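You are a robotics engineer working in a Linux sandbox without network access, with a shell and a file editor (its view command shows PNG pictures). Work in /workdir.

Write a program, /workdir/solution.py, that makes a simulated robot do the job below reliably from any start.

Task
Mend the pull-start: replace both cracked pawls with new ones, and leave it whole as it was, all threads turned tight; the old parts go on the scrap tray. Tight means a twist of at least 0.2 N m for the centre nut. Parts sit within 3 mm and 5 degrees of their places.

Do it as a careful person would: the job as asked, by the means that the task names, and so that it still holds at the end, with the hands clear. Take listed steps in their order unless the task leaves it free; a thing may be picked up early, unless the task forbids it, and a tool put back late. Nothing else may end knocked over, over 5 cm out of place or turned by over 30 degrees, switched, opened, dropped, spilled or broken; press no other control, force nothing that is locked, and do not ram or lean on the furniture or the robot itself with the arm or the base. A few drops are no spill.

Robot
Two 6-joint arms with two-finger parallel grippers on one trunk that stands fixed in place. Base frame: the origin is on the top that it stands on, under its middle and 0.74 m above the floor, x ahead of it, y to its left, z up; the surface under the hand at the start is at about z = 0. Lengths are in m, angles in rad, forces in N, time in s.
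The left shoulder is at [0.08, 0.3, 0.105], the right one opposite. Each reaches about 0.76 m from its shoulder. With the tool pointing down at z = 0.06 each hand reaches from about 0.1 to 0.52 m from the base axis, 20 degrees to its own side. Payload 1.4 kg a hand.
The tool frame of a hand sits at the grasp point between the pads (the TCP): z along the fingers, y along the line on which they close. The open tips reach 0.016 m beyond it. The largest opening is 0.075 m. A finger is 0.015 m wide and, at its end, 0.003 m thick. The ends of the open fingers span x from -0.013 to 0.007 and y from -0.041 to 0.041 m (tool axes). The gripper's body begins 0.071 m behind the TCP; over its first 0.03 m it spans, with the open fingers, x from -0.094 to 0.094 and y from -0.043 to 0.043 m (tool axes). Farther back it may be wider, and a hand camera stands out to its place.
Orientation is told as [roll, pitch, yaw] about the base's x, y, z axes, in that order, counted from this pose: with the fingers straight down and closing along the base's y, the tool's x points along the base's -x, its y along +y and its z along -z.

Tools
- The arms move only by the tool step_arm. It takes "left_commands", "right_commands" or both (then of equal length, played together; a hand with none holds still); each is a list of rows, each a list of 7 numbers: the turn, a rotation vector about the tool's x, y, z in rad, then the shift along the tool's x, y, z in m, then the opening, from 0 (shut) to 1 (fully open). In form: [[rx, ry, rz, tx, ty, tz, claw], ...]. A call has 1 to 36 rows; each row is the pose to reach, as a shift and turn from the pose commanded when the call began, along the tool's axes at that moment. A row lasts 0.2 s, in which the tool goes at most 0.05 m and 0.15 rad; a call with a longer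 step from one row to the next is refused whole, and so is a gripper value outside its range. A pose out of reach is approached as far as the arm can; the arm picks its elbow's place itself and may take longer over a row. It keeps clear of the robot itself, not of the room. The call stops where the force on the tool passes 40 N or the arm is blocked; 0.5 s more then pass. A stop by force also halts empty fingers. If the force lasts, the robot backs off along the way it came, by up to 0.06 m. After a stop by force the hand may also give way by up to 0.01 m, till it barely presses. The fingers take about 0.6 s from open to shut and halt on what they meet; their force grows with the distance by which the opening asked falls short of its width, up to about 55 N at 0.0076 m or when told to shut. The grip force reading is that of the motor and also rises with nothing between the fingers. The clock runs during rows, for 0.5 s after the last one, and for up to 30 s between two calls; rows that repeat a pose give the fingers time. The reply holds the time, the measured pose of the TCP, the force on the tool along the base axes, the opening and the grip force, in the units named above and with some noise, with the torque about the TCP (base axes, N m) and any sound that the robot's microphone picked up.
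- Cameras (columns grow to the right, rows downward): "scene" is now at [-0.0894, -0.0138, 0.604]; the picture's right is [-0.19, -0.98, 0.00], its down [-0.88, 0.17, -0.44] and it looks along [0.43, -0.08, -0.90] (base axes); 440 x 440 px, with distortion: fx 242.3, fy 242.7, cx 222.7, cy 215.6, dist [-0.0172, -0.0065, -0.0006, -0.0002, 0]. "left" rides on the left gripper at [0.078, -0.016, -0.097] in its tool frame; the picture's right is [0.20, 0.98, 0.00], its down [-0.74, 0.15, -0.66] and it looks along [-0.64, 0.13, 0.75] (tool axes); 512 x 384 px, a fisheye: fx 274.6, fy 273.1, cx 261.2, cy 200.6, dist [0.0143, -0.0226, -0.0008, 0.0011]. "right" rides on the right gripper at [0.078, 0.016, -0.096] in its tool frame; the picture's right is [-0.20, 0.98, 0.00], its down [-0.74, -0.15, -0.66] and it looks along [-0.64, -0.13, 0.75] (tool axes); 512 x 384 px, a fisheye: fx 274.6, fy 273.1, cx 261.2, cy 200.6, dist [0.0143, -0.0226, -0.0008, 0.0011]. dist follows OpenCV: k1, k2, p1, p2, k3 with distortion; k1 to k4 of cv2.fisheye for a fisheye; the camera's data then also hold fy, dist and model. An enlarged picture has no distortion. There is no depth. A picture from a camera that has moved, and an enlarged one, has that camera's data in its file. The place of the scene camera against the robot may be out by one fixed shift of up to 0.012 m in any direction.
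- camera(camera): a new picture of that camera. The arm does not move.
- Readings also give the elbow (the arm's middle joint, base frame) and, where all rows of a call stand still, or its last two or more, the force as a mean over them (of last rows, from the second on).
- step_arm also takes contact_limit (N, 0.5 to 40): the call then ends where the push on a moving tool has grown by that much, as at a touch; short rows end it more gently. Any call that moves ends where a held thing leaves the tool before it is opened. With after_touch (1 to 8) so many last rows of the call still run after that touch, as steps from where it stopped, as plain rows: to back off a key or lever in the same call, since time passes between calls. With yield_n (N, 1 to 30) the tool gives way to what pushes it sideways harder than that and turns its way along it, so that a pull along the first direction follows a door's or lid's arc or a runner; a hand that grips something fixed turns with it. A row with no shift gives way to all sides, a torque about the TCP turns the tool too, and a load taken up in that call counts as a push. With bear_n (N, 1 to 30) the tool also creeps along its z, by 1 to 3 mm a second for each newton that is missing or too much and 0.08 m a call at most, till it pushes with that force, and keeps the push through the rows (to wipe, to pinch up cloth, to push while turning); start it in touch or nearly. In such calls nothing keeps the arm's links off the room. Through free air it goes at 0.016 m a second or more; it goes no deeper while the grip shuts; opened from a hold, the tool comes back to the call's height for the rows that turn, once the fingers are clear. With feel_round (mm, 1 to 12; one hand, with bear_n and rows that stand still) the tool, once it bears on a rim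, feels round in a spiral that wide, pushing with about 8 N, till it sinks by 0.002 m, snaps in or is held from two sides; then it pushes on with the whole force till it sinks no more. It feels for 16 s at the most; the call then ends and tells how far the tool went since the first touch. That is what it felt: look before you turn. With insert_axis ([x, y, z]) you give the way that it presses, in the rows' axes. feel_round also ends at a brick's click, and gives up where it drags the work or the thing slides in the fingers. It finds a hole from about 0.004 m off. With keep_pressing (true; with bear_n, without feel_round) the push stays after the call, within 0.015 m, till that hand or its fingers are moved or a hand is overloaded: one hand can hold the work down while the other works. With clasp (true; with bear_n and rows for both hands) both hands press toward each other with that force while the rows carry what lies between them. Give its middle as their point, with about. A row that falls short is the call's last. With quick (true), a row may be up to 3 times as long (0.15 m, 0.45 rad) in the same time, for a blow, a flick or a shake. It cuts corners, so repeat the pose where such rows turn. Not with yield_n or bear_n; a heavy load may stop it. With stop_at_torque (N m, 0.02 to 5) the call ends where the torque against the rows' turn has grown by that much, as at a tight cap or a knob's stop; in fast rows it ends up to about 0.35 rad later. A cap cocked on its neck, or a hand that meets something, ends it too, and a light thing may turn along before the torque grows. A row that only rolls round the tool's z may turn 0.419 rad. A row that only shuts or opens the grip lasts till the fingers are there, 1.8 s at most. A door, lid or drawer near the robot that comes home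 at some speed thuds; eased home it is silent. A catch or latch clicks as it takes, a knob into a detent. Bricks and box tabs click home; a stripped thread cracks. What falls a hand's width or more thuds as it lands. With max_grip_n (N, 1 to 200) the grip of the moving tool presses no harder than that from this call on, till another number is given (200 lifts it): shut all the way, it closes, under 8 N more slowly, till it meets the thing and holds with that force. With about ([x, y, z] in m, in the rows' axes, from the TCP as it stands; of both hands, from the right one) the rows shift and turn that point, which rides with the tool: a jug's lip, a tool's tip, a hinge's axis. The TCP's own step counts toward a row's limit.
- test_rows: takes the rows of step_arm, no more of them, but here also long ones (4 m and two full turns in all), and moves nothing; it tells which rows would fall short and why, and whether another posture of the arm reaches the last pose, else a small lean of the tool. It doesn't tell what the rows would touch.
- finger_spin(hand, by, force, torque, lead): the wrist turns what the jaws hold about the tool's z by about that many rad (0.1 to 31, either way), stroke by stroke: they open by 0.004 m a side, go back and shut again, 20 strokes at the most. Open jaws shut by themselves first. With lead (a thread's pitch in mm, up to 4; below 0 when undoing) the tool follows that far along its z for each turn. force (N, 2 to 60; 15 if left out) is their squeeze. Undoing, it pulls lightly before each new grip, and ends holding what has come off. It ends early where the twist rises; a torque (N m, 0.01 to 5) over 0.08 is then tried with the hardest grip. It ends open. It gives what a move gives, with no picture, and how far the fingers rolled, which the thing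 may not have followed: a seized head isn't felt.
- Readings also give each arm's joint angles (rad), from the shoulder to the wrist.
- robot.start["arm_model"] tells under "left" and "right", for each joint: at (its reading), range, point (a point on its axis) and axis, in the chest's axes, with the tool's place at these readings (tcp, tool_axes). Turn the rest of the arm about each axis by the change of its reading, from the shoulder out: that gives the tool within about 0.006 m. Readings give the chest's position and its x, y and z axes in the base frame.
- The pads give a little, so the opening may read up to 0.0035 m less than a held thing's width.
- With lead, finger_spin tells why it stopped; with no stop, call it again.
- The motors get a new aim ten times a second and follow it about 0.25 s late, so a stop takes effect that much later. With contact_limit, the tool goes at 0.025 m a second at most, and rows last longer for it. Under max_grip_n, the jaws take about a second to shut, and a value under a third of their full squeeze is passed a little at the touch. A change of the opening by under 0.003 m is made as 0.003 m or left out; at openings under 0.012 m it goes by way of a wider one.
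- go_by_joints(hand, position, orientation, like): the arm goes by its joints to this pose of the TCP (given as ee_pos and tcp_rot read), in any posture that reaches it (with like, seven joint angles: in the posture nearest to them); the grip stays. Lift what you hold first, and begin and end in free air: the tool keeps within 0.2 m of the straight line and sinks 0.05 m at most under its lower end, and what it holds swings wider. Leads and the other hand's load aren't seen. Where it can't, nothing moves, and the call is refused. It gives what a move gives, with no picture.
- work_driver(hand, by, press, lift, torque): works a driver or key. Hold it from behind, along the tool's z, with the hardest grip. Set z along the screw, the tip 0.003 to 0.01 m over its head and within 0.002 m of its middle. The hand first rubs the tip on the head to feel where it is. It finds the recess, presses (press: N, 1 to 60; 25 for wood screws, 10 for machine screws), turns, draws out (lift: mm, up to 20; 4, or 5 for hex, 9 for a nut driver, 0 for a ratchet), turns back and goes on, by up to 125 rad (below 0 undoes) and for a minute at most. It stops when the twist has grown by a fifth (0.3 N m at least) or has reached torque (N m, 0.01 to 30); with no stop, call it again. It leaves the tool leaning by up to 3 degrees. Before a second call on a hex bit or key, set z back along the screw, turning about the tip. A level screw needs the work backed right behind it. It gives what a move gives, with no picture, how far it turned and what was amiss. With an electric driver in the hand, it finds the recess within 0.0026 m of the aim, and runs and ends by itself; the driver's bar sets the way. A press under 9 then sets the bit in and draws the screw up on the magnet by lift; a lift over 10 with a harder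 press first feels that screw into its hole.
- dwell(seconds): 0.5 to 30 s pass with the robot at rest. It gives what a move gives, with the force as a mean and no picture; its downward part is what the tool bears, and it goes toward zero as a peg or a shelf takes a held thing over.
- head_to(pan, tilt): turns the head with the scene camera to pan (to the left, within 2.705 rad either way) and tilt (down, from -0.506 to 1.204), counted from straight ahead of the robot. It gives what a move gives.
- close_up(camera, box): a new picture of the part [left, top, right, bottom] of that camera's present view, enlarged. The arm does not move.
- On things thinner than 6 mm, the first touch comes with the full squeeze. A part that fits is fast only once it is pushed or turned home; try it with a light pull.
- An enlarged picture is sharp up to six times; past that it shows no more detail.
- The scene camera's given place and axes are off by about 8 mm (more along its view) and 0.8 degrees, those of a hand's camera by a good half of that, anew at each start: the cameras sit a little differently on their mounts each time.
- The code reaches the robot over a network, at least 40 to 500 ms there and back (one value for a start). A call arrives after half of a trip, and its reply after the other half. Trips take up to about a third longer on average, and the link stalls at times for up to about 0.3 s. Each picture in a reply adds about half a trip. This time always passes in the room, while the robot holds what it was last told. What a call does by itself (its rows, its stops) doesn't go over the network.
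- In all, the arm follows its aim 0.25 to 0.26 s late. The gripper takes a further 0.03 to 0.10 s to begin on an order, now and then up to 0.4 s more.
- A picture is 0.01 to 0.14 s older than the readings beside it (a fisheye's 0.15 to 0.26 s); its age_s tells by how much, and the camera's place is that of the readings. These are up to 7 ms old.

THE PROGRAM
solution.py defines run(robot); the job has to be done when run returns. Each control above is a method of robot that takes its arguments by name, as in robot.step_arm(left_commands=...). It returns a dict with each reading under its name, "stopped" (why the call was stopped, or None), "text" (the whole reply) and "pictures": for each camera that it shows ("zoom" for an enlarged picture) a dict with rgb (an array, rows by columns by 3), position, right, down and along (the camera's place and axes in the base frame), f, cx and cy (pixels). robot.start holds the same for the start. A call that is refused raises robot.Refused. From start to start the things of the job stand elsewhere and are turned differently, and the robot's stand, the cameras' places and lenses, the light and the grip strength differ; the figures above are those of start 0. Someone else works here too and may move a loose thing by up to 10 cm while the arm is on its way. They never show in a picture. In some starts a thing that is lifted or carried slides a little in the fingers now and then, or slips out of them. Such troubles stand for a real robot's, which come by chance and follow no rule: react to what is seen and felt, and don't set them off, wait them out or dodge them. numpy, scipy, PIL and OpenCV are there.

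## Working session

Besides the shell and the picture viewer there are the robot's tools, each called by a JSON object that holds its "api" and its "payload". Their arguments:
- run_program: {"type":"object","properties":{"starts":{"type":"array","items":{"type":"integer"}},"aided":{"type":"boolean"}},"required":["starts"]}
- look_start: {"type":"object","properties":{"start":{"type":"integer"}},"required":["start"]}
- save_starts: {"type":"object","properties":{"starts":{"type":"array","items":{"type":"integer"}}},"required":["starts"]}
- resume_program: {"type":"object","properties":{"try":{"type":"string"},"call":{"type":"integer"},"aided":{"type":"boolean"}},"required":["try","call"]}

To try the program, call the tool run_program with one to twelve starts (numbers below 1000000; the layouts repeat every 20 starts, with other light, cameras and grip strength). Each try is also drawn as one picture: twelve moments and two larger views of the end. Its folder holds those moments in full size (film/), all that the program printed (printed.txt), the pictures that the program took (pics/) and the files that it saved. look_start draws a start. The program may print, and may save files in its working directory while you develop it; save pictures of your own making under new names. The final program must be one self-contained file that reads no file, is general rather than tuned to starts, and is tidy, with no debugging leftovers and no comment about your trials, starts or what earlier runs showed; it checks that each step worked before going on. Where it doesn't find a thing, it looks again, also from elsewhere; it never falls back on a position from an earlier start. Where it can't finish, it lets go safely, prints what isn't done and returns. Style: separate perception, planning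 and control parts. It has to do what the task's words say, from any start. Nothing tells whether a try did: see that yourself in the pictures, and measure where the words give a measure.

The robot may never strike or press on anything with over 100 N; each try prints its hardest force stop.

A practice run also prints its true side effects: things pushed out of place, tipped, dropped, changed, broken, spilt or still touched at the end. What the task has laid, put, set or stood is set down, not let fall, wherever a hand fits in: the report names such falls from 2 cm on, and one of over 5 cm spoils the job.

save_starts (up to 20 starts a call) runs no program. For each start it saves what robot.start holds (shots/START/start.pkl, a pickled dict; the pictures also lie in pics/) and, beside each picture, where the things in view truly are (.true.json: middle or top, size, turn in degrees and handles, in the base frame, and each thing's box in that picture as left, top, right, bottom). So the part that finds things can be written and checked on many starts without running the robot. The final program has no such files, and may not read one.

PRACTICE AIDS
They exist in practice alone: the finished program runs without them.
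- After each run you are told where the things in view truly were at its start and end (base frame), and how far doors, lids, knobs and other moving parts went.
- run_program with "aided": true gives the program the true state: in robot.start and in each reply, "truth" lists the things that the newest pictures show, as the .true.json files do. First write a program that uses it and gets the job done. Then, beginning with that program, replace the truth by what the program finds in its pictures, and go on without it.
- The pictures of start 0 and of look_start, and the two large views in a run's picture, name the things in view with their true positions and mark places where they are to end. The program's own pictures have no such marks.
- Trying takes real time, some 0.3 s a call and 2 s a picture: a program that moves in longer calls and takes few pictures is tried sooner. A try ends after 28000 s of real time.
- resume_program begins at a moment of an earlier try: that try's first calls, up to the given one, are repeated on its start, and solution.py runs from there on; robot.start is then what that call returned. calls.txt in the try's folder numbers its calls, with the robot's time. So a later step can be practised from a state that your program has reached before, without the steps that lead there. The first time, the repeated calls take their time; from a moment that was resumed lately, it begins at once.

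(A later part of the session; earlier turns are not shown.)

```bash
cd /workdir; ls; ls runs | tail -30; wc -l src/*; cat src/80_nut.py
```

```text
dev
exp
pics
runs
shots
solution.py
src
start0
013_start47
013_start55
014_start41
014_start42
014_start44
014_start47
014_start49
014_start55
015_start100
015_start103
015_start104
015_start106
015_start108
015_start110
015_start111
015_start112
015_start113
015_start114
015_start118
015_start119
016_start120
016_start121
016_start122
016_start123
016_start125
016_start127
016_start129
016_start132
016_start136
016_start137
   132 src/10_geometry.py
   234 src/20_view.py
   305 src/25_outlines.py
   189 src/30_bench.py
   293 src/40_arm.py
   327 src/50_eyes.py
   230 src/60_planner.py
   298 src/70_handler.py
   194 src/80_nut.py
    96 src/90_job.py
  2298 total


# ---------------------------------------------------------------------------------------------
# Control: turning the centre nut
# ---------------------------------------------------------------------------------------------

class NutTurner:
    """Turns the nut on its stud in strokes of the wrist, following the thread and the housing.

    Angles count counterclockwise from above, which is the way that undoes the nut.
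    """
    SWING = 115 * DEG              # the wrist's roll to either side
    SHORT_SWING = 20 * DEG         # the same beside the hand that holds the housing
    FAST, SLOW = 0.38, 0.05        # rad a row
    SHUT, OPEN = NUT.width - 5 * MM, NUT.width + 15 * MM
    PRESS = 7                      # N; starts the thread, and keeps the loose housing from sliding
    TIGHT = 0.42                   # N m; the wrist's own friction makes up to 0.12 of this reading

    def __init__(self, handler):
        self.handler, self.bench = handler, handler.bench
        self.nut, self.housing = self.bench.nut, self.bench.housing
        self.hand = None

    @property
    def height(self):
        return self.nut.pose[2, 3]

    @property
    def nut_on_stud(self):
        return self.nut.carrier is self.housing and self.bench.on_stud(self.nut.pose[:3, 3])

    def tool(self, roll, height):
        """The tool's pose on the nut, when the nut's foot is at this height."""
        housing = self.housing.pose
        return flat(*housing[:2, 3], height + NUT.grip[2] + TIP, self.hand.arm.bearing(housing) + roll) @ POINTING_DOWN

    def sweep(self, start, end, height, rise, step):
        """Aims for a roll about the stud that begins and ends gently."""
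        arm, rows = self.hand.arm, int(abs(end - start) / step) + 2
        shares = np.r_[(np.arange(rows - 1) + 0.5) / (rows - 1), 1]
        route = [arm.solve(self.tool(start + share * (end - start), height + share * rise)) for share in shares]
        if any(joints is None for joints in route):
            raise Trouble("the nut is out of reach")
        return arm.led(route)[0]

    def ready(self, roll):
        """Brings the open fingers of the nearer hand round the nut at this roll."""
        handler = self.handler
        if handler.helper is None:
            self.hand = min(handler.hands, key=lambda hand: apart(hand.arm.foot, self.housing.pose))
            handler.use(self.hand)
        arm = self.hand.arm
        if np.linalg.norm((arm.pose - self.tool(roll, self.height))[:3, 3]) > 9 * MM:
            handler.travel(self.hand, raised(self.tool(roll, self.height), 0.02), self.OPEN)
            self.measure()
            arm.move(self.tool(roll, self.height), pace=0.3)
        else:
            aims = [arm.joints + arm.neutral] * 2 + self.sweep(arm.roll(arm.pose), roll, self.height, 0, self.FAST)
            arm.play(aims + aims[-1:], [self.OPEN / FULL_OPENING] * (len(aims) + 1), quick=True)
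        self.measure()
        arm.home_in(self.tool(roll, self.height), 1.5 * MM)

    def measure(self):
        """Sees where the housing has crept to, and how high the nut is on the stud."""
        if not self.hand.look():
            raise Lost(self.housing)
        view = self.hand.enlarge(self.nut.middle, 0.025)
        for height in np.r_[self.height, np.linspace(NUT_SEAT[2, 3], STUD_TOP, 5)]:
            fit = NUT.outline.match(view, raised(self.housing.pose, height), spread(0.3, [0.3, 0.3, 3]),
                                    hidden=self.hand.hidden(), first_reach=2.5)
            note("   nut at", dm(to_twist(inverse(self.housing.pose) @ fit.pose))[[0, 1, 3, 4, 5]], round(self.height / MM, 2), round(fit.support, 2), "housing", dm(to_twist(inverse(self.bench.board) @ self.housing.pose))[2:5])  # DEV
            record("fit", what="nut", name="nut", guess=self.nut.pose, pose=fit.pose, support=fit.support, housing=self.housing.pose)  # DEV
            if fit.support > SURE:
                miss = fit.pose[2, 3] - self.height
                self.nut.local = shift(z=self.height + miss * (0.5 if abs(miss) < 0.5 * MM else 1))
                return
        raise Lost(self.nut)

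    def grip(self, opening):
        self.housing.touched = True
        self.hand.arm.set_opening(opening, max_grip_n=200)
        if self.hand.arm.opening < NUT.width - 3.5 * MM:
            raise Lost(self.nut)

    def roll(self, start, end, step, press=0.0, rest=1):
        """Turns the gripped nut from one roll of the wrist to another, along its thread."""
        arm, rise = self.hand.arm, PITCH * (end - start) / (2 * np.pi)
        aims = [arm.joints + arm.neutral] * (2 if press else 0) + self.sweep(start, end, self.height, rise, step)
        done = arm.play(list(np.array(aims + aims[-1:] * rest) + arm.pressing(press)), quick=True)
        note("roll", round(start / DEG), round(end / DEG), done, "at", round(arm.roll(arm.pose) / DEG), "F", arm.force, "M", arm.moment, round(arm.opening / MM, 1), arm.reply["stopped"])  # DEV
        if not done:
            raise Hindered("a turn of the nut was stopped")
        self.nut.local = shift(z=max(self.height + rise, NUT_SEAT[2, 3] - 0.5 * MM))

    # -- Undoing

    def undo(self):
        """One stroke outward; true when the nut has come off."""
        if not self.nut_on_stud:
            return True
        self.ready(-self.SWING)
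        self.grip(self.SHUT)
        self.roll(-self.SWING, self.SWING, self.FAST, self.PRESS)
        if self.height < THREAD_START[2, 3] or not self.comes_off():
            return False
        arm = self.hand.arm
        self.nut.settle(flat(*carry(arm.pose, UP * TIP) - NUT.grip, yaw_of(arm.pose @ POINTING_DOWN)), arm)
        arm.set_opening(0, max_grip_n=Handler.GRIP_FORCE)
        arm.follow(arm.route(raised(arm.pose, STUD_TOP + 7 * MM - self.height), 0.15), free=False)
        self.handler.check_hold(self.hand)
        self.hand.look()
        return True

    def comes_off(self):
        """Pulls lightly at the gripped nut and tells whether it follows."""
        arm = self.hand.arm
        arm.play([arm.joints + arm.neutral])
        before = arm.pose
        arm.play(arm.led([arm.solve(raised(before, 4 * MM))])[0] * 2)
        note("   pull", round((arm.pose[2, 3] - before[2, 3]) / MM, 1), arm.force)  # DEV
        return arm.pose[2, 3] - before[2, 3] > 1.5 * MM

    # -- Doing up

    def run_down(self):
        """One stroke inward; true when the nut is so near its seat that it might drag the housing round."""
        self.ready(self.SWING)
        angle = min(2 * self.SWING, 2 * np.pi * (self.height - NUT_SEAT[2, 3]) / PITCH)
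        if angle < 40 * DEG:
            return True
        starting = self.height > THREAD_START[2, 3] - PITCH
        self.grip(self.SHUT)
        self.roll(self.SWING, self.SWING - angle, self.FAST * (0.5 if starting else 1), self.PRESS)
        return False

    def tighten(self):
        """Twists the nut home against the other hand's hold; true when it is tight on a housing set straight."""
        middle, twists = self.hold_housing(), [0.0]
        for _ in range(10):
            roll = middle + self.SHORT_SWING
            self.ready(roll)
            self.grip(0)
            while roll > middle - self.SHORT_SWING + DEG and not self.is_tight(twists):
                end = max(roll - (4 if twists[-1] > 0.2 else 10) * DEG, middle - self.SHORT_SWING)
                self.roll(roll, end, self.SLOW, rest=5)
                roll, twists = end, twists + [self.hand.arm.moment[2]]
            if self.is_tight(twists):
                self.hand.arm.play([self.hand.arm.joints + self.hand.arm.neutral] * 2)
                self.handler.park()
                return not self.straighten_housing()
        return False

    def is_tight(self, twists):
        """Whether the twist has passed its mark, or stays well over what is asked while the hold gives."""
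        return twists[-1] > self.TIGHT or min(twists[-4:]) > 0.8 * self.TIGHT

    def hold_housing(self):
        """Has the other hand hold the housing by a lug; returns the roll at which the hands keep clear."""
        handler = self.handler
        handler.park()
        handler.survey_housing()
        self.hand, helper = sorted(handler.hands, key=lambda hand: apart(hand.arm.foot, self.housing.pose))
        arm = helper.arm
        handler.use(helper)
        lug = max(LUGS, key=lambda lug: arm.margin(self.housing.pose @ lug @ LUG_GRIP))
        handler.travel(helper, raised(self.housing.pose @ lug @ LUG_GRIP, 0.07), LUG_WIDTH + 14 * MM)
        helper.look()
        arm.move(raised(self.housing.pose @ lug @ LUG_GRIP, 0.03), pace=0.4)
        if not helper.look():
            raise Lost(self.housing)
        tool = self.housing.pose @ lug @ LUG_GRIP
        self.housing.touched = True
        if arm.lower(tool) > 5 * MM:
            raise Hindered("the fingers do not get round the housing's lug")
        arm.home_in(tool, MM)
        arm.set_opening(0, max_grip_n=40)
        note("lug", round(arm.opening / MM, 1), round(arm.margin(tool), 2), arm.force)  # DEV
        if abs(arm.opening - LUG_WIDTH) > 4 * MM:
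            raise Hindered("the housing's lug was missed")
        handler.at_work, handler.helper = self.hand, helper
        across = yaw_of(self.housing.pose @ lug) + np.pi / 2 - self.hand.arm.bearing(self.housing.pose)
        return wrap(2 * across) / 2

    def straighten_housing(self):
        """Turns the housing back by its tight nut if it has crept far round; true if it had."""
        self.handler.survey_housing()
        askew = np.clip(yaw_of(inverse(self.bench.board) @ self.housing.pose), -50 * DEG, 50 * DEG)
        note("askew", round(askew / DEG, 1))  # DEV
        if abs(askew) < 20 * DEG:
            return False
        self.ready(askew / 2)
        self.grip(0)
        self.roll(askew / 2, -askew / 2, self.SLOW)
        return True
```

```bash
cd /workdir; cat src/70_handler.py
```

```text
# ---------------------------------------------------------------------------------------------
# Control: taking parts, setting them down and seating them
# ---------------------------------------------------------------------------------------------

class Handler:
    """Brings parts to their destinations with either hand, and finds them again when they are lost."""
    GRIP_FORCE = 30

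    def __init__(self, head, arms, bench):
        self.head, self.bench = head, bench
        self.hands = [Hand(arm, bench) for arm in arms]
        self.planner = Planner(bench, self.hands)
        self.at_work = None            # the hand that is over the bench
        self.helper = None             # the hand that holds the housing for it

    # -- Getting about

    def load(self, hand):
        return next((thing for thing in self.bench.things if thing.carrier is hand.arm), None)

    def travel(self, hand, goal, opening=None):
        part = self.load(hand)
        done = hand.arm.follow(self.planner.way(hand.arm, goal, part, opening), opening)
        self.check_hold(hand)
        if not done:
            raise Hindered(f"the {hand.name} arm was stopped on its way")

    def check_hold(self, hand):
        part = self.load(hand)
        if part is not None and hand.arm.opening < part.width - 4.5 * MM:
            print(f"The {part.kind.name} slipped out of the {hand.name} hand.")
            self.bench.put_down(part)
            self.bench.housing.touched |= part.carrier is self.bench.housing
            hand.arm.follow(hand.arm.route(raised(hand.arm.pose, 0.015)), part.width + PLAY)
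            raise Lost(part)

    def park(self):
        """Sets down or lets go of what the hands hold, and takes them back to their own sides."""
        while self.at_work is not None:
            hand = self.at_work
            if self.load(hand) is not None:
                self.set_aside(hand, self.load(hand))
            elif hand.arm.squeezes:
                hand.arm.set_opening(hand.arm.opening + PLAY)
            self.travel(hand, parking_pose(hand.arm))
            self.at_work, self.helper = self.helper, None

    def use(self, hand):
        """Gives the bench over to this hand."""
        if self.at_work is not hand:
            self.park()
            self.at_work = hand
        if not hand.calibrated:
            self.calibrate(hand)

    def calibrate(self, hand):
        """Starts afresh, with looks at the fingers and at the rim from several sides."""
        arm, housing = hand.arm, self.bench.housing
        side = np.sign(arm.foot[1, 3])
        for attempt in range(3):
            arm.calibration = Calibration(arm.linkage)
            x, y = housing.pose[:2, 3]
            spot = shift(x - 0.02 - 0.01 * attempt, y + side * 0.18, 0.125)
            self.travel(hand, spot @ turn(UP * -side * (55 + 8 * attempt) * DEG) @ POINTING_DOWN, 0.045)
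            self.survey_housing()
            housing.touched = False
            found = hand.find_fingers(hand.take(), 22)
            if not (found and hand.find_fingers(hand.enlarge((0, 0, 4 * MM), 0.04), 12) and hand.look()):
                continue
            distance, sightings = apart(arm.foot, housing.pose), 0
            spot = arm.foot @ turn(UP * arm.bearing(housing.pose)) @ shift(min(distance, 0.36), 0, 0.113)
            for roll in np.array([1, 0, -1]) * (90 if distance < 0.38 else 55) * DEG:
                self.travel(hand, spot @ turn(UP * roll) @ POINTING_DOWN)
                sightings += hand.look()
            if sightings >= 2:
                hand.calibrated = True
                return
        raise Trouble(f"the {hand.name} hand does not make out its fingers and the housing")

    # -- Finding things

    def survey_housing(self):
        """Checks with the head whether the housing has been moved."""
        housing, pose = self.bench.housing, self.head.find_housing()
        if pose is not None: note("survey", dm(to_twist(inverse(housing.pose) @ pose))[2:5], housing.touched)  # DEV
        if pose is not None and np.abs(to_twist(inverse(pose) @ housing.pose) / spread(2.5, 4)).max() > 1:
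            housing.pose, housing.touched = pose, True
        return pose is not None

    def find_again(self, thing):
        """Clears the head's view and searches the bench; a hand that has lost the housing is calibrated anew."""
        housing, loser = self.bench.housing, self.at_work
        self.park()
        if thing is housing:
            if not any(self.survey_housing() for _ in self.head.angles()):
                raise Trouble("the housing is not to be found")
            for hand in self.hands:
                hand.calibrated &= hand is not loser
            return
        pose = next(self.sightings(thing), None)
        if pose is None:
            raise Trouble(f"the {thing.kind.name} is not to be found")
        if apart(pose, thing.pose) > 0.02:
            thing.missed = []
        self.bench.put(thing, pose)

    def sightings(self, thing):
        """Yields where a lost thing is seen: by the head from several angles, then by a hand from two sides."""
        bench, near = self.bench, thing.pose
        known = [other.pose for other in bench.things if other is not thing and other.kind is thing.kind]
        for _ in self.head.angles():
            self.survey_housing()
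            yield from self.head.find(bench, thing.kind, near, known)
        for hand in sorted(self.hands, key=lambda hand: apart(hand.arm.foot, near)):
            for roll in (-70 * DEG, 70 * DEG):
                tool = flat(*near[:2, 3], 0.115, hand.arm.bearing(near) + roll) @ POINTING_DOWN
                if self.planner.ease(hand, tool, FULL_OPENING, bench.terrain(2 * MM)) > -0.15:
                    self.use(hand)
                    self.travel(hand, tool, FULL_OPENING)
                    hand.look()
                    yield from hand.scan(bench, thing.kind, [levelled(near, thing.kind.core)], 0.08, known)

    def persist(self, action, tries):
        """Repeats an action till it tells that it is done, getting over what goes wrong on the way."""
        lost, reason = None, "it did not succeed"
        for _ in range(tries):
            try:
                if lost is not None:
                    self.find_again(lost)
                    lost = None
                if action():
                    return
            except Lost as trouble:
                lost, reason = trouble.thing, trouble
                note("LOST", lost.kind.name if hasattr(lost, "kind") else "housing")  # DEV
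            except Hindered as trouble:
                reason = trouble
                note("HINDERED", trouble)  # DEV
        raise Trouble(f"after several tries, {reason}")

    # -- Moving parts

    def bring(self, part, destination):
        """Moves a part, leg by leg, till it is seen to lie at its destination."""
        def one_leg():
            if isinstance(part.carrier, Arm):
                self.deliver(self.at_work, part, destination)
            elif not destination.holds(part):
                leg = self.planner.leg(part, destination, self.at_work)
                note("leg", part.kind.name, leg.hand.name, round(leg.ease, 2), leg.final, dm(to_twist(leg.grip @ POINTING_DOWN))[:3], dm(to_twist(leg.stop))[2:])  # DEV
                if self.take(part, leg):
                    self.deliver(leg.hand, part, destination, None if leg.final else leg.stop)
            return not isinstance(part.carrier, Arm) and destination.holds(part)
        self.persist(one_leg, 16)

    def take(self, part, leg):
        """Picks a part up; false if it lies otherwise than was planned for, or is missed."""
        hand, arm = leg.hand, leg.hand.arm
        self.use(hand)
        planned = self.planner.lying(part)
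        part.missed.append(planned @ leg.grip)         # stands against this grip unless it comes off
        self.travel(hand, withdrawn(planned @ leg.grip, HOVER), leg.width + PLAY)
        hand.locate(part)
        pose, part.width = self.planner.lying(part), leg.width
        if np.abs(to_twist(inverse(planned) @ pose) / spread(8, 8)).max() > 1:
            del part.missed[-1]
            return False
        goal = pose @ leg.grip
        route = arm.route(withdrawn(goal, 0.6 * HOVER), 0.5)
        if not arm.follow(route + arm.route(goal, 0.3, route[-1])) or arm.pose[2, 3] > goal[2, 3] + 4 * MM:
            self.let_go(hand, part)
            return False
        arm.home_in(goal, 1.2 * MM)
        arm.set_opening(0, max_grip_n=self.GRIP_FORCE)
        on_housing = part.carrier is self.bench.housing
        self.bench.housing.touched |= on_housing
        note("grip", part.kind.name, round(arm.opening / MM, 1), dm(to_twist(inverse(arm.pose) @ goal)))  # DEV
        if not -3.5 * MM < arm.opening - leg.width < 1.5 * MM:
            self.let_go(hand, part)
            return False
        part.missed = []
        self.hold(part, leg)
        if on_housing:
            top = STUD_TOP if self.bench.on_stud(part.middle) else PIN_TOP
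            rise = max(top + 7 * MM - lowest_corner(part.kind, part.pose)[2], 5 * MM)
            arm.follow(arm.route(raised(arm.pose, rise), 0.15), free=False)
            self.check_hold(hand)
            hand.look()
        return True

    @staticmethod
    def hold(part, leg):
        """Notes that the pads have centred the part between them and squared it up."""
        arm, core = leg.hand.arm, part.kind.core
        local = inverse(arm.pose) @ part.pose
        squared = turn_between(local[:3, :3] @ leg.grip[:3, 1], ACROSS) @ pose_of(local[:3, :3])
        part.local, part.carrier = shift(*carry(local, core) * [1, 0, 1]) @ squared @ shift(*-core), arm

    def let_go(self, hand, part):
        arm = hand.arm
        arm.set_opening(part.width + PLAY)
        arm.move(withdrawn(arm.pose, HOVER), pace=0.4)

    def release(self, hand, part):
        """Lets go of a part that rests on something, and looks at how it lies."""
        self.bench.put_down(part)
        self.let_go(hand, part)
        hand.locate(part)

    def deliver(self, hand, part, destination, relay=None):
        """Sets a held part down at the relay pose or its destination, or failing that nearby."""
        if relay is None and isinstance(destination, Seat):
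            done = self.seat(hand, part, destination)
        elif relay is None:
            done = self.set_down(hand, part, lambda: destination.poses(part), destination.carrier)
        else:
            done = self.set_down(hand, part, lambda: [relay])
        if not done:
            self.set_aside(hand, part)

    def set_aside(self, hand, part):
        """Sets a held part down on a free spot nearby, level if the hand can reach that."""
        for spot in islice(Clearing(self.bench, part.middle).spots(part), 8):
            as_held = pose_of(part.pose[:3, :3], spot[:3, 3])
            as_held = raised(as_held, BOARD_TOP - lowest_corner(part.kind, as_held)[2])
            for poses in ([spot @ turn(UP * yaw) for yaw in TURN[::10]], [as_held]):
                if self.set_down(hand, part, lambda: poses):
                    return
        raise Trouble(f"there is no place to set the {part.kind.name} down")

    def set_down(self, hand, part, poses, tray=None):
        """Lowers a held part onto one of the poses and lets go; false if none is reached or free."""
        arm = hand.arm
        goal = self.planner.release_pose(hand, part, poses())
        if goal is not None and tray is not None:
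            self.travel(hand, raised(goal @ inverse(part.local), HOVER + 3 * MM))
            hand.locate(tray)
            goal = self.planner.release_pose(hand, part, poses())
        if goal is None:
            return False
        tool = goal @ inverse(part.local)
        self.travel(hand, raised(tool, HOVER + 3 * MM))
        rest = arm.lower(raised(tool, -1.5 * MM))
        note("down", part.kind.name, round(rest / MM, 1), arm.force)  # DEV
        self.check_hold(hand)
        if rest > 8 * MM:
            arm.move(raised(tool, HOVER))
            return False
        self.release(hand, part)
        return True

    def seat(self, hand, part, seat):
        """Threads a held part onto its pin or the stud; false if it has to be gripped anew."""
        arm = hand.arm
        for offset in np.array([(0, 0), (1, 0), (-1, 0), (0, 1), (0, -1)]) * 1.3 * MM:
            if not self.line_up(hand, part, seat):
                return False
            heading = yaw_of(arm.pose @ POINTING_DOWN)
            tool = shift(*carry(turn(UP * heading), (*offset, 0))) @ seat.pose @ inverse(part.local)
            entry = seat.post_top - seat.pose[2, 3]
            arm.home_in(raised(tool, entry + 3 * MM), 0.4 * MM)
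            self.bench.housing.touched = True
            stages = [entry - 9 * MM, -2.5 * MM] if entry > 9 * MM else [-2.5 * MM]
            went_on = all(arm.lower(raised(tool, height), 0.1) < 5.5 * MM for height in stages)
            note("seated", part.kind.name, went_on, dm(to_twist(inverse(arm.pose) @ tool)), arm.force)  # DEV
            self.check_hold(hand)
            if went_on:
                self.release(hand, part)
                return True
            arm.move(raised(tool, entry + 6 * MM), pace=0.2)
        return False

    def line_up(self, hand, part, seat):
        """Holds the part over its seat and measures both; false if the part sits badly in the fingers."""
        for _ in range(3):
            if self.planner.release_pose(hand, part, [seat.pose]) is None:
                return False
            above = raised(seat.pose, seat.post_top + 7 * MM - seat.pose[2, 3])
            self.travel(hand, above @ inverse(part.local))
            if not hand.look():
                raise Lost(self.bench.housing)
            if not hand.measure_held(part):
                return False
            miss = inverse(seat.pose) @ part.pose
            if apart(miss, np.eye(4)) < 4 * MM and tilt_of(miss) < 3 * DEG:
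                return True
        return False


def withdrawn(tool, distance):
    """The tool's pose when it has risen by this much, as steeply as it can along its pads."""
    return shift(*distance * unit(UP - tool[2, 1] * tool[:3, 1])) @ tool


def parking_pose(arm):
    return arm.foot @ shift(0.25, 0, 0.21) @ POINTING_DOWN @ turn([0, -30 * DEG, 0])
```

```bash
cd /workdir; cat src/90_job.py src/60_planner.py
```

```text
# ---------------------------------------------------------------------------------------------
# Planning: the steps of the job
# ---------------------------------------------------------------------------------------------

class Job:
    """The steps in the leaflet's order."""

    def __init__(self, robot):
        self.head = Head(robot)
        self.arms = [Arm(robot, side) for side in ("left", "right")]
        self.bench = self.handler = self.turner = None

    def steps(self):
        return [("find the parts", self.take_stock),
                ("undo the centre nut", self.undo_nut),
                ("set the nut aside", lambda: self.set_aside(self.bench.nut, 0.005, 0.19)),
                ("take the washer off", lambda: self.set_aside(self.bench.washer, 0.055, 0.19)),
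                ("take the retainer off", lambda: self.set_aside(self.bench.retainer, 0.10, 0.145)),
                ("scrap the first cracked pawl", lambda: self.scrap(0)),
                ("scrap the second cracked pawl", lambda: self.scrap(1)),
                ("fit the first new pawl", lambda: self.fit(self.bench.new_pawls[0], PAWL_SEATS[1], PIN_TOP)),
                ("fit the second new pawl", lambda: self.fit(self.bench.new_pawls[1], PAWL_SEATS[0], PIN_TOP)),
                ("fit the retainer", lambda: self.fit(self.bench.retainer, RETAINER_SEAT, STUD_TOP)),
                ("fit the washer", lambda: self.fit(self.bench.washer, WASHER_SEAT, STUD_TOP)),
                ("start the nut", lambda: self.fit(self.bench.nut, THREAD_START, STUD_TOP)),
                ("run the nut down", self.run_nut_down),
                ("tighten the nut", lambda: self.handler.persist(self.turner.tighten, 5))]

    def take_stock(self):
        for arm in self.arms:
            route = arm.route(raised(arm.pose, 0.075) @ turn([0, -25 * DEG, 0]))
            arm.follow(route + arm.route(parking_pose(arm), since=route[-1]))
        for _ in self.head.angles():
            pose = self.head.find_housing()
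            if pose is None:
                continue
            bench = self.bench = Bench(pose)
            beside = pose @ shift(0, -0.2)
            trays = list(islice(self.head.find(bench, TRAY, beside, []), 1))
            pawls = list(islice(self.head.find(bench, NEW_PAWL, beside @ shift(-0.1), []), 2))
            if trays and len(pawls) == 2:
                bench.tray, bench.new_pawls = Thing(TRAY, trays[0]), [Thing(NEW_PAWL, pawl) for pawl in pawls]
                self.handler = Handler(self.head, self.arms, bench)
                self.turner = NutTurner(self.handler)
                return
        raise Trouble("the pull-start, the scrap tray and two new pawls are not all to be seen")

    def undo_nut(self):
        self.handler.persist(self.turner.undo, 20)

    def set_aside(self, part, x, y):
        """Lays a part on the board's field for parts taken off, near this place beside the housing."""
        self.handler.bring(part, Clearing(self.bench, carry(self.bench.board, (x, y, 0))))

    def scrap(self, number):
        self.handler.bring(self.bench.old_pawls[number], TrayFloor(self.bench))

    def fit(self, part, local, post_top):
        self.handler.bring(part, Seat(self.bench, local, post_top))

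    def run_nut_down(self):
        def stroke():
            if not self.turner.nut_on_stud:
                self.fit(self.bench.nut, THREAD_START, STUD_TOP)
            return self.turner.run_down()
        self.handler.persist(stroke, 20)

    def clear_hands(self):
        def park():
            self.handler.park()
            return True
        if self.handler is not None:
            self.handler.persist(park, 3)


def run(robot):
    job = Job(robot)
    job, first = resumed(job, robot)  # DEV
    steps = job.steps()
    for number, (name, step) in enumerate(steps):
        if skip(job, number, first, name): continue  # DEV
        try:
            step()
        except Exception as trouble:
            import traceback; note(traceback.format_exc())  # DEV
            print(f"Could not {name}: {trouble}.")
            print("Not done: " + "; ".join(name for name, _ in steps[number:]) + ".")
            break
    else:
        print("Both pawls are replaced and the nut is tight.")
    try:
        job.clear_hands()
    except Exception as trouble:
        print(f"Could not take the hands clear: {trouble}.")


# ---------------------------------------------------------------------------------------------
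# Planning: where parts may go, and which hand takes them there in which grip
# ---------------------------------------------------------------------------------------------

HOVER = 27 * MM                    # how high over its grip a hand looks at a part
PLAY = 11 * MM                     # by how much the fingers open wider than a part


class Seat:
    """A part's place on the housing, which it reaches down a pin or the stud."""

    def __init__(self, bench, local, post_top):
        self.carrier, self.local, self.post_top = bench.housing, local, post_top

    @property
    def pose(self):
        return self.carrier.pose @ self.local

    def poses(self, part):
        return [self.pose]

    def holds(self, part):
        miss = inverse(self.pose) @ part.pose
        askew = abs(yaw_of(miss)) if part.kind.outline.period else 0
        return (apart(miss, np.eye(4)) < 4 * MM and abs(miss[2, 3]) < 3.5 * MM
                and askew < 3 * DEG and tilt_of(miss) < 4 * DEG)


class TrayFloor:
    """The two halves of the scrap tray."""

    def __init__(self, bench):
        self.bench, self.carrier = bench, bench.tray

    def poses(self, part):
        tray = levelled(self.carrier.pose, np.zeros(3))
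        others = [thing.pose for thing in self.bench.things if thing.carrier is self.carrier and thing is not part]
        spots = [tray @ shift(x, 0, TRAY_FLOOR) for x in (-24 * MM, 24 * MM)]
        free = [spot for spot in spots if all(apart(spot, other) > 0.03 for other in others)]
        return [spot @ turn(UP * yaw) for spot in free or spots for yaw in TURN[::15]]

    def holds(self, part):
        return part.carrier is self.carrier


class Clearing:
    """Free spots on the board, those near a favourite point first."""

    def __init__(self, bench, favourite):
        self.bench, self.favourite, self.carrier = bench, shift(*favourite), None

    def spots(self, part):
        bench, room = self.bench, part.kind.outline.radius + 0.02
        terrain = bench.terrain(room, without=part)
        grid = np.stack(np.meshgrid(np.arange(-0.1, 0.19, 0.015), np.arange(-0.33, 0.34, 0.015), BOARD_TOP), -1)
        points = carry(bench.board, grid.reshape(-1, 3))
        points = points[terrain.under(points) < BOARD_TOP + MM]
        spots = []
        for point in sorted(points, key=lambda point: apart(shift(*point), self.favourite)):
            if bench.inside_board(point)[0] > room - 0.01 and all(apart(shift(*point), spot) > 0.04 for spot in spots):
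                spots.append(shift(*point))
                yield spots[-1]

    def poses(self, part):
        return [spot @ turn(UP * yaw) for spot in islice(self.spots(part), 1) for yaw in TURN[::20]]

    def holds(self, part):
        return part.carrier is None


def level_grips(kind):
    """The tool's poses in the axes of a part that lies level, each with its lean."""
    yaws = (0, np.pi) if kind.outline.period else TURN[::15]
    return [(raised(flat(*kind.grip, yaw), 6.5 * MM * abs(np.sin(lean))) @ POINTING_DOWN
             @ turn(ACROSS * lean) @ shift(z=-TIP), lean) for lean in np.array([0, 10, -10, 20, -20]) * DEG for yaw in yaws]


def righting_grips(part, most):
    """Ways to turn a part toward upright about the line on which the pads close.

    Yields the tool's poses in the part's axes (from a deep grip to a shallow one), the width between
    the pads, the turned part's pose over the origin, and a worth that is 1 for a hand that stays upright.
    """
    kind, up = part.kind, part.pose[2, :3]
    if kind.outline.period:
        sizes = np.ptp(kind.outline.corners, axis=0)
        lines = [(way * axis, size) for axis, size in zip(np.eye(3), sizes) for way in (1, -1)]
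    else:
        lines = [(turn(UP * angle)[:3, 0], kind.width) for angle in TURN[::5]]
    for line, width in lines:
        start = unit(up - (up @ line) * line)
        needed = np.arctan2(np.cross(start, UP) @ line, start[2])
        stands_it_on_end = kind.outline.period and abs(line[1]) > 0.5 and abs(needed) > most + 25 * DEG
        if abs(up @ line) > 0.6 or most and (abs(line[2]) > 0.5 or stands_it_on_end):
            continue
        angle = np.clip(needed, -most, most)
        offsets = (0, -8, 7) if kind.outline.period and not line[0] else (0,)
        new_up = carry(turn(line * angle), start)
        laid = pose_of(np.stack([np.cross(line, new_up), line, new_up])) @ shift(*-kind.core)
        laid = raised(laid, -lowest_corner(kind, laid)[2])
        for lean in angle / 2 + np.array([0, 5, -5, 12, -12, 20, -20, 30, -30]) * DEG:
            back = carry(turn(line * lean), start)
            tool = pose_of(np.stack([np.cross(back, line), line, -back], 1), kind.core)
            worth = (np.cos(max(abs(lean), abs(lean - angle))) * (1 - (up @ line) ** 2)) ** 2
            yield [shift(offset * MM) @ tool @ shift(z=depth * MM - TIP) for offset in offsets
                   for depth in (4, 2.5, 1)], width, laid, worth


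Leg = namedtuple("Leg", "ease hand grip width stop final", defaults=(-1.0, None, None, None, None, False))


class Planner:
    """Rates grips by how far the joints stay from their limits, and joins them into legs."""
    AMPLE, FAIR = 0.3, 0.13

    def __init__(self, bench, hands):
        self.bench, self.hands = bench, hands
        self.middle = Clearing(bench, (bench.board[0, 3] - 0.05, 0, 0))

    def ease(self, hand, tool, width, terrain):
        """The joints' margin at a grip, or -1 where the hand has no room."""
        if terrain.clearance(carry(tool, hand_points(width + PLAY))) < 0:
            return -1.0
        margin = hand.arm.margin(raised(tool, HOVER))
        return min(margin, self.AMPLE) - 0.02 * abs(hand.arm.roll(tool))

    @staticmethod
    def lying(part):
        """The pose by which a part is gripped."""
        return part.pose if tilt_of(part.pose) > LEANING else levelled(part.pose, part.kind.grip)

    def leg(self, part, destination, at_work):
        """How to take a part to its destination, or else to a spot from which it can get there."""
        terrain, best = self.bench.terrain(2 * MM, without=part), Leg()
        if tilt_of(part.pose) <= LEANING:
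            best = self._carrying(part, destination, terrain, at_work)
        for most in np.array([70, 55, 0]) * DEG:
            if best.ease < 0:
                best = self._righting(part, most, terrain)
        if best.ease < 0:
            raise Trouble(f"no hand has room and reach for the {part.kind.name}")
        return best

    def release_pose(self, hand, part, poses):
        """Of these poses of a held part, the one that the hand reaches best as it holds it, or None."""
        terrain = self.bench.terrain(2 * MM, without=part)
        eases = [self.ease(hand, pose @ inverse(part.local), part.width, terrain) for pose in poses]
        return poses[int(np.argmax(eases))] if max(eases, default=-1) > -0.05 else None

    # -- Parts that lie level

    def _carrying(self, part, destination, terrain, at_work):
        kind, goals = part.kind, destination.poses(part)
        grips, leans = zip(*level_grips(kind))

        def rate(poses):
            return np.array([[[self.ease(hand, pose @ grip, kind.width, terrain) for grip in grips]
                              for hand in self.hands] for pose in poses]) - 0.35 * np.abs(leans)

        def choose(eases, stops, final):
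            stop, hand, grip = np.unravel_index(np.argmax(eases), eases.shape)
            return Leg(eases.max(), self.hands[hand], grips[grip], kind.width, stops[stop], final)

        if not goals:
            raise Trouble(f"there is no place for the {kind.name}")
        here, there = rate([self.lying(part)])[0], rate(goals)
        here[[hand is not at_work for hand in self.hands]] -= 0.02
        here *= [0.5 ** part.misses(part.pose @ grip) for grip in grips]
        if isinstance(destination, Seat) and kind.outline.period:        # best with the pawl's hole in view
            there *= [0.1 if grip[0, 0] > 0 else 1 for grip in grips]
        best = choose(np.minimum(here, there), goals, True)
        for spot in islice(self.middle.spots(part), 4):
            if best.ease > self.FAIR:
                break
            stops = [spot @ turn(UP * yaw) for yaw in TURN[::10]]
            between = rate(stops)
            onward = np.minimum(between, there.max(0)).max((1, 2))
            relay = choose(np.minimum(np.minimum(here, between), onward[:, None, None]), stops, False)
            if relay.ease > best.ease + 0.03:
                best = relay
        return best

    # -- Parts that lean or have tumbled

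    def _righting(self, part, most, terrain):
        """How to lay a part on a free spot, turned toward upright by no more than the given angle."""
        picks = []
        for grips, width, laid, worth in righting_grips(part, most):
            roomy = (grip for grip in grips if terrain.clearance(carry(part.pose @ grip, hand_points(width + PLAY))) > 0)
            for grip in islice(roomy, 1):
                worth *= 0.5 ** part.misses(part.pose @ grip)
                picks += [(Leg(worth * self.ease(hand, part.pose @ grip, width, terrain), hand, grip, width, laid), worth)
                          for hand in self.hands]
        axis = self.bench.housing.pose[:3, 3]
        beside_housing = Clearing(self.bench, axis + 0.16 * unit((part.middle - axis) * [1, 1, 0]))
        best, spots = Leg(), [spot for area in (beside_housing, self.middle) for spot in islice(area.spots(part), 2)]
        for pick, worth in sorted(picks, key=lambda pair: -pair[0].ease)[:20]:
            for stop in (spot @ turn(UP * yaw) @ pick.stop for spot in spots for yaw in TURN[::10]):
                if pick.ease > max(best.ease, 0):
                    ease = min(pick.ease, worth * self.ease(pick.hand, stop @ pick.grip, pick.width, terrain))
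                    best = pick._replace(ease=ease, stop=stop) if ease > best.ease else best
        return best

    # -- Getting there

    def way(self, arm, goal, part=None, opening=None):
        """Joint angles to the goal that pass over whatever is in between, and no higher than need be."""
        terrain = self.bench.terrain(8 * MM, without=part)
        terrain.heights = terrain.heights.clip(BOARD_TOP + 0.024)    # loose things may have been moved
        points = hand_points(arm.opening if opening is None else max(arm.opening, opening))
        if part is not None:
            points = np.vstack([points, carry(part.local, part.body())])
        poses = [arm.calibration.pose(joints) for joints in [arm.joints] + arm.route(goal, 0.8)]
        if apart(poses[0], goal) < 6 * MM and len(poses) < 4:
            return arm.route(goal)
        needs = []
        for start, end in zip(poses, poses[1:]):
            between = [blend(start, end, share) for share in (0, 0.33, 0.67, 1)]
            needs.append(max(pose[2, 3] - terrain.clearance(carry(pose, points)) for pose in between) + 6 * MM)
        needs = np.minimum(ndimage.maximum_filter1d(needs + needs[-1:], 3, mode="nearest"), 0.2)
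        route = [arm.joints]
        for number, (pose, need) in enumerate(zip(poses, needs)):
            lift = max(need - pose[2, 3], 0) if need < 0.2 else 0
            if number or lift:
                route += arm.route(raised(pose, lift), 1.0 if number else 0.4, route[-1])
            if lift and number in (0, len(poses) - 1):
                route.append(route[-1])
        return route[1:] + arm.route(goal, 0.5, route[-1])
```

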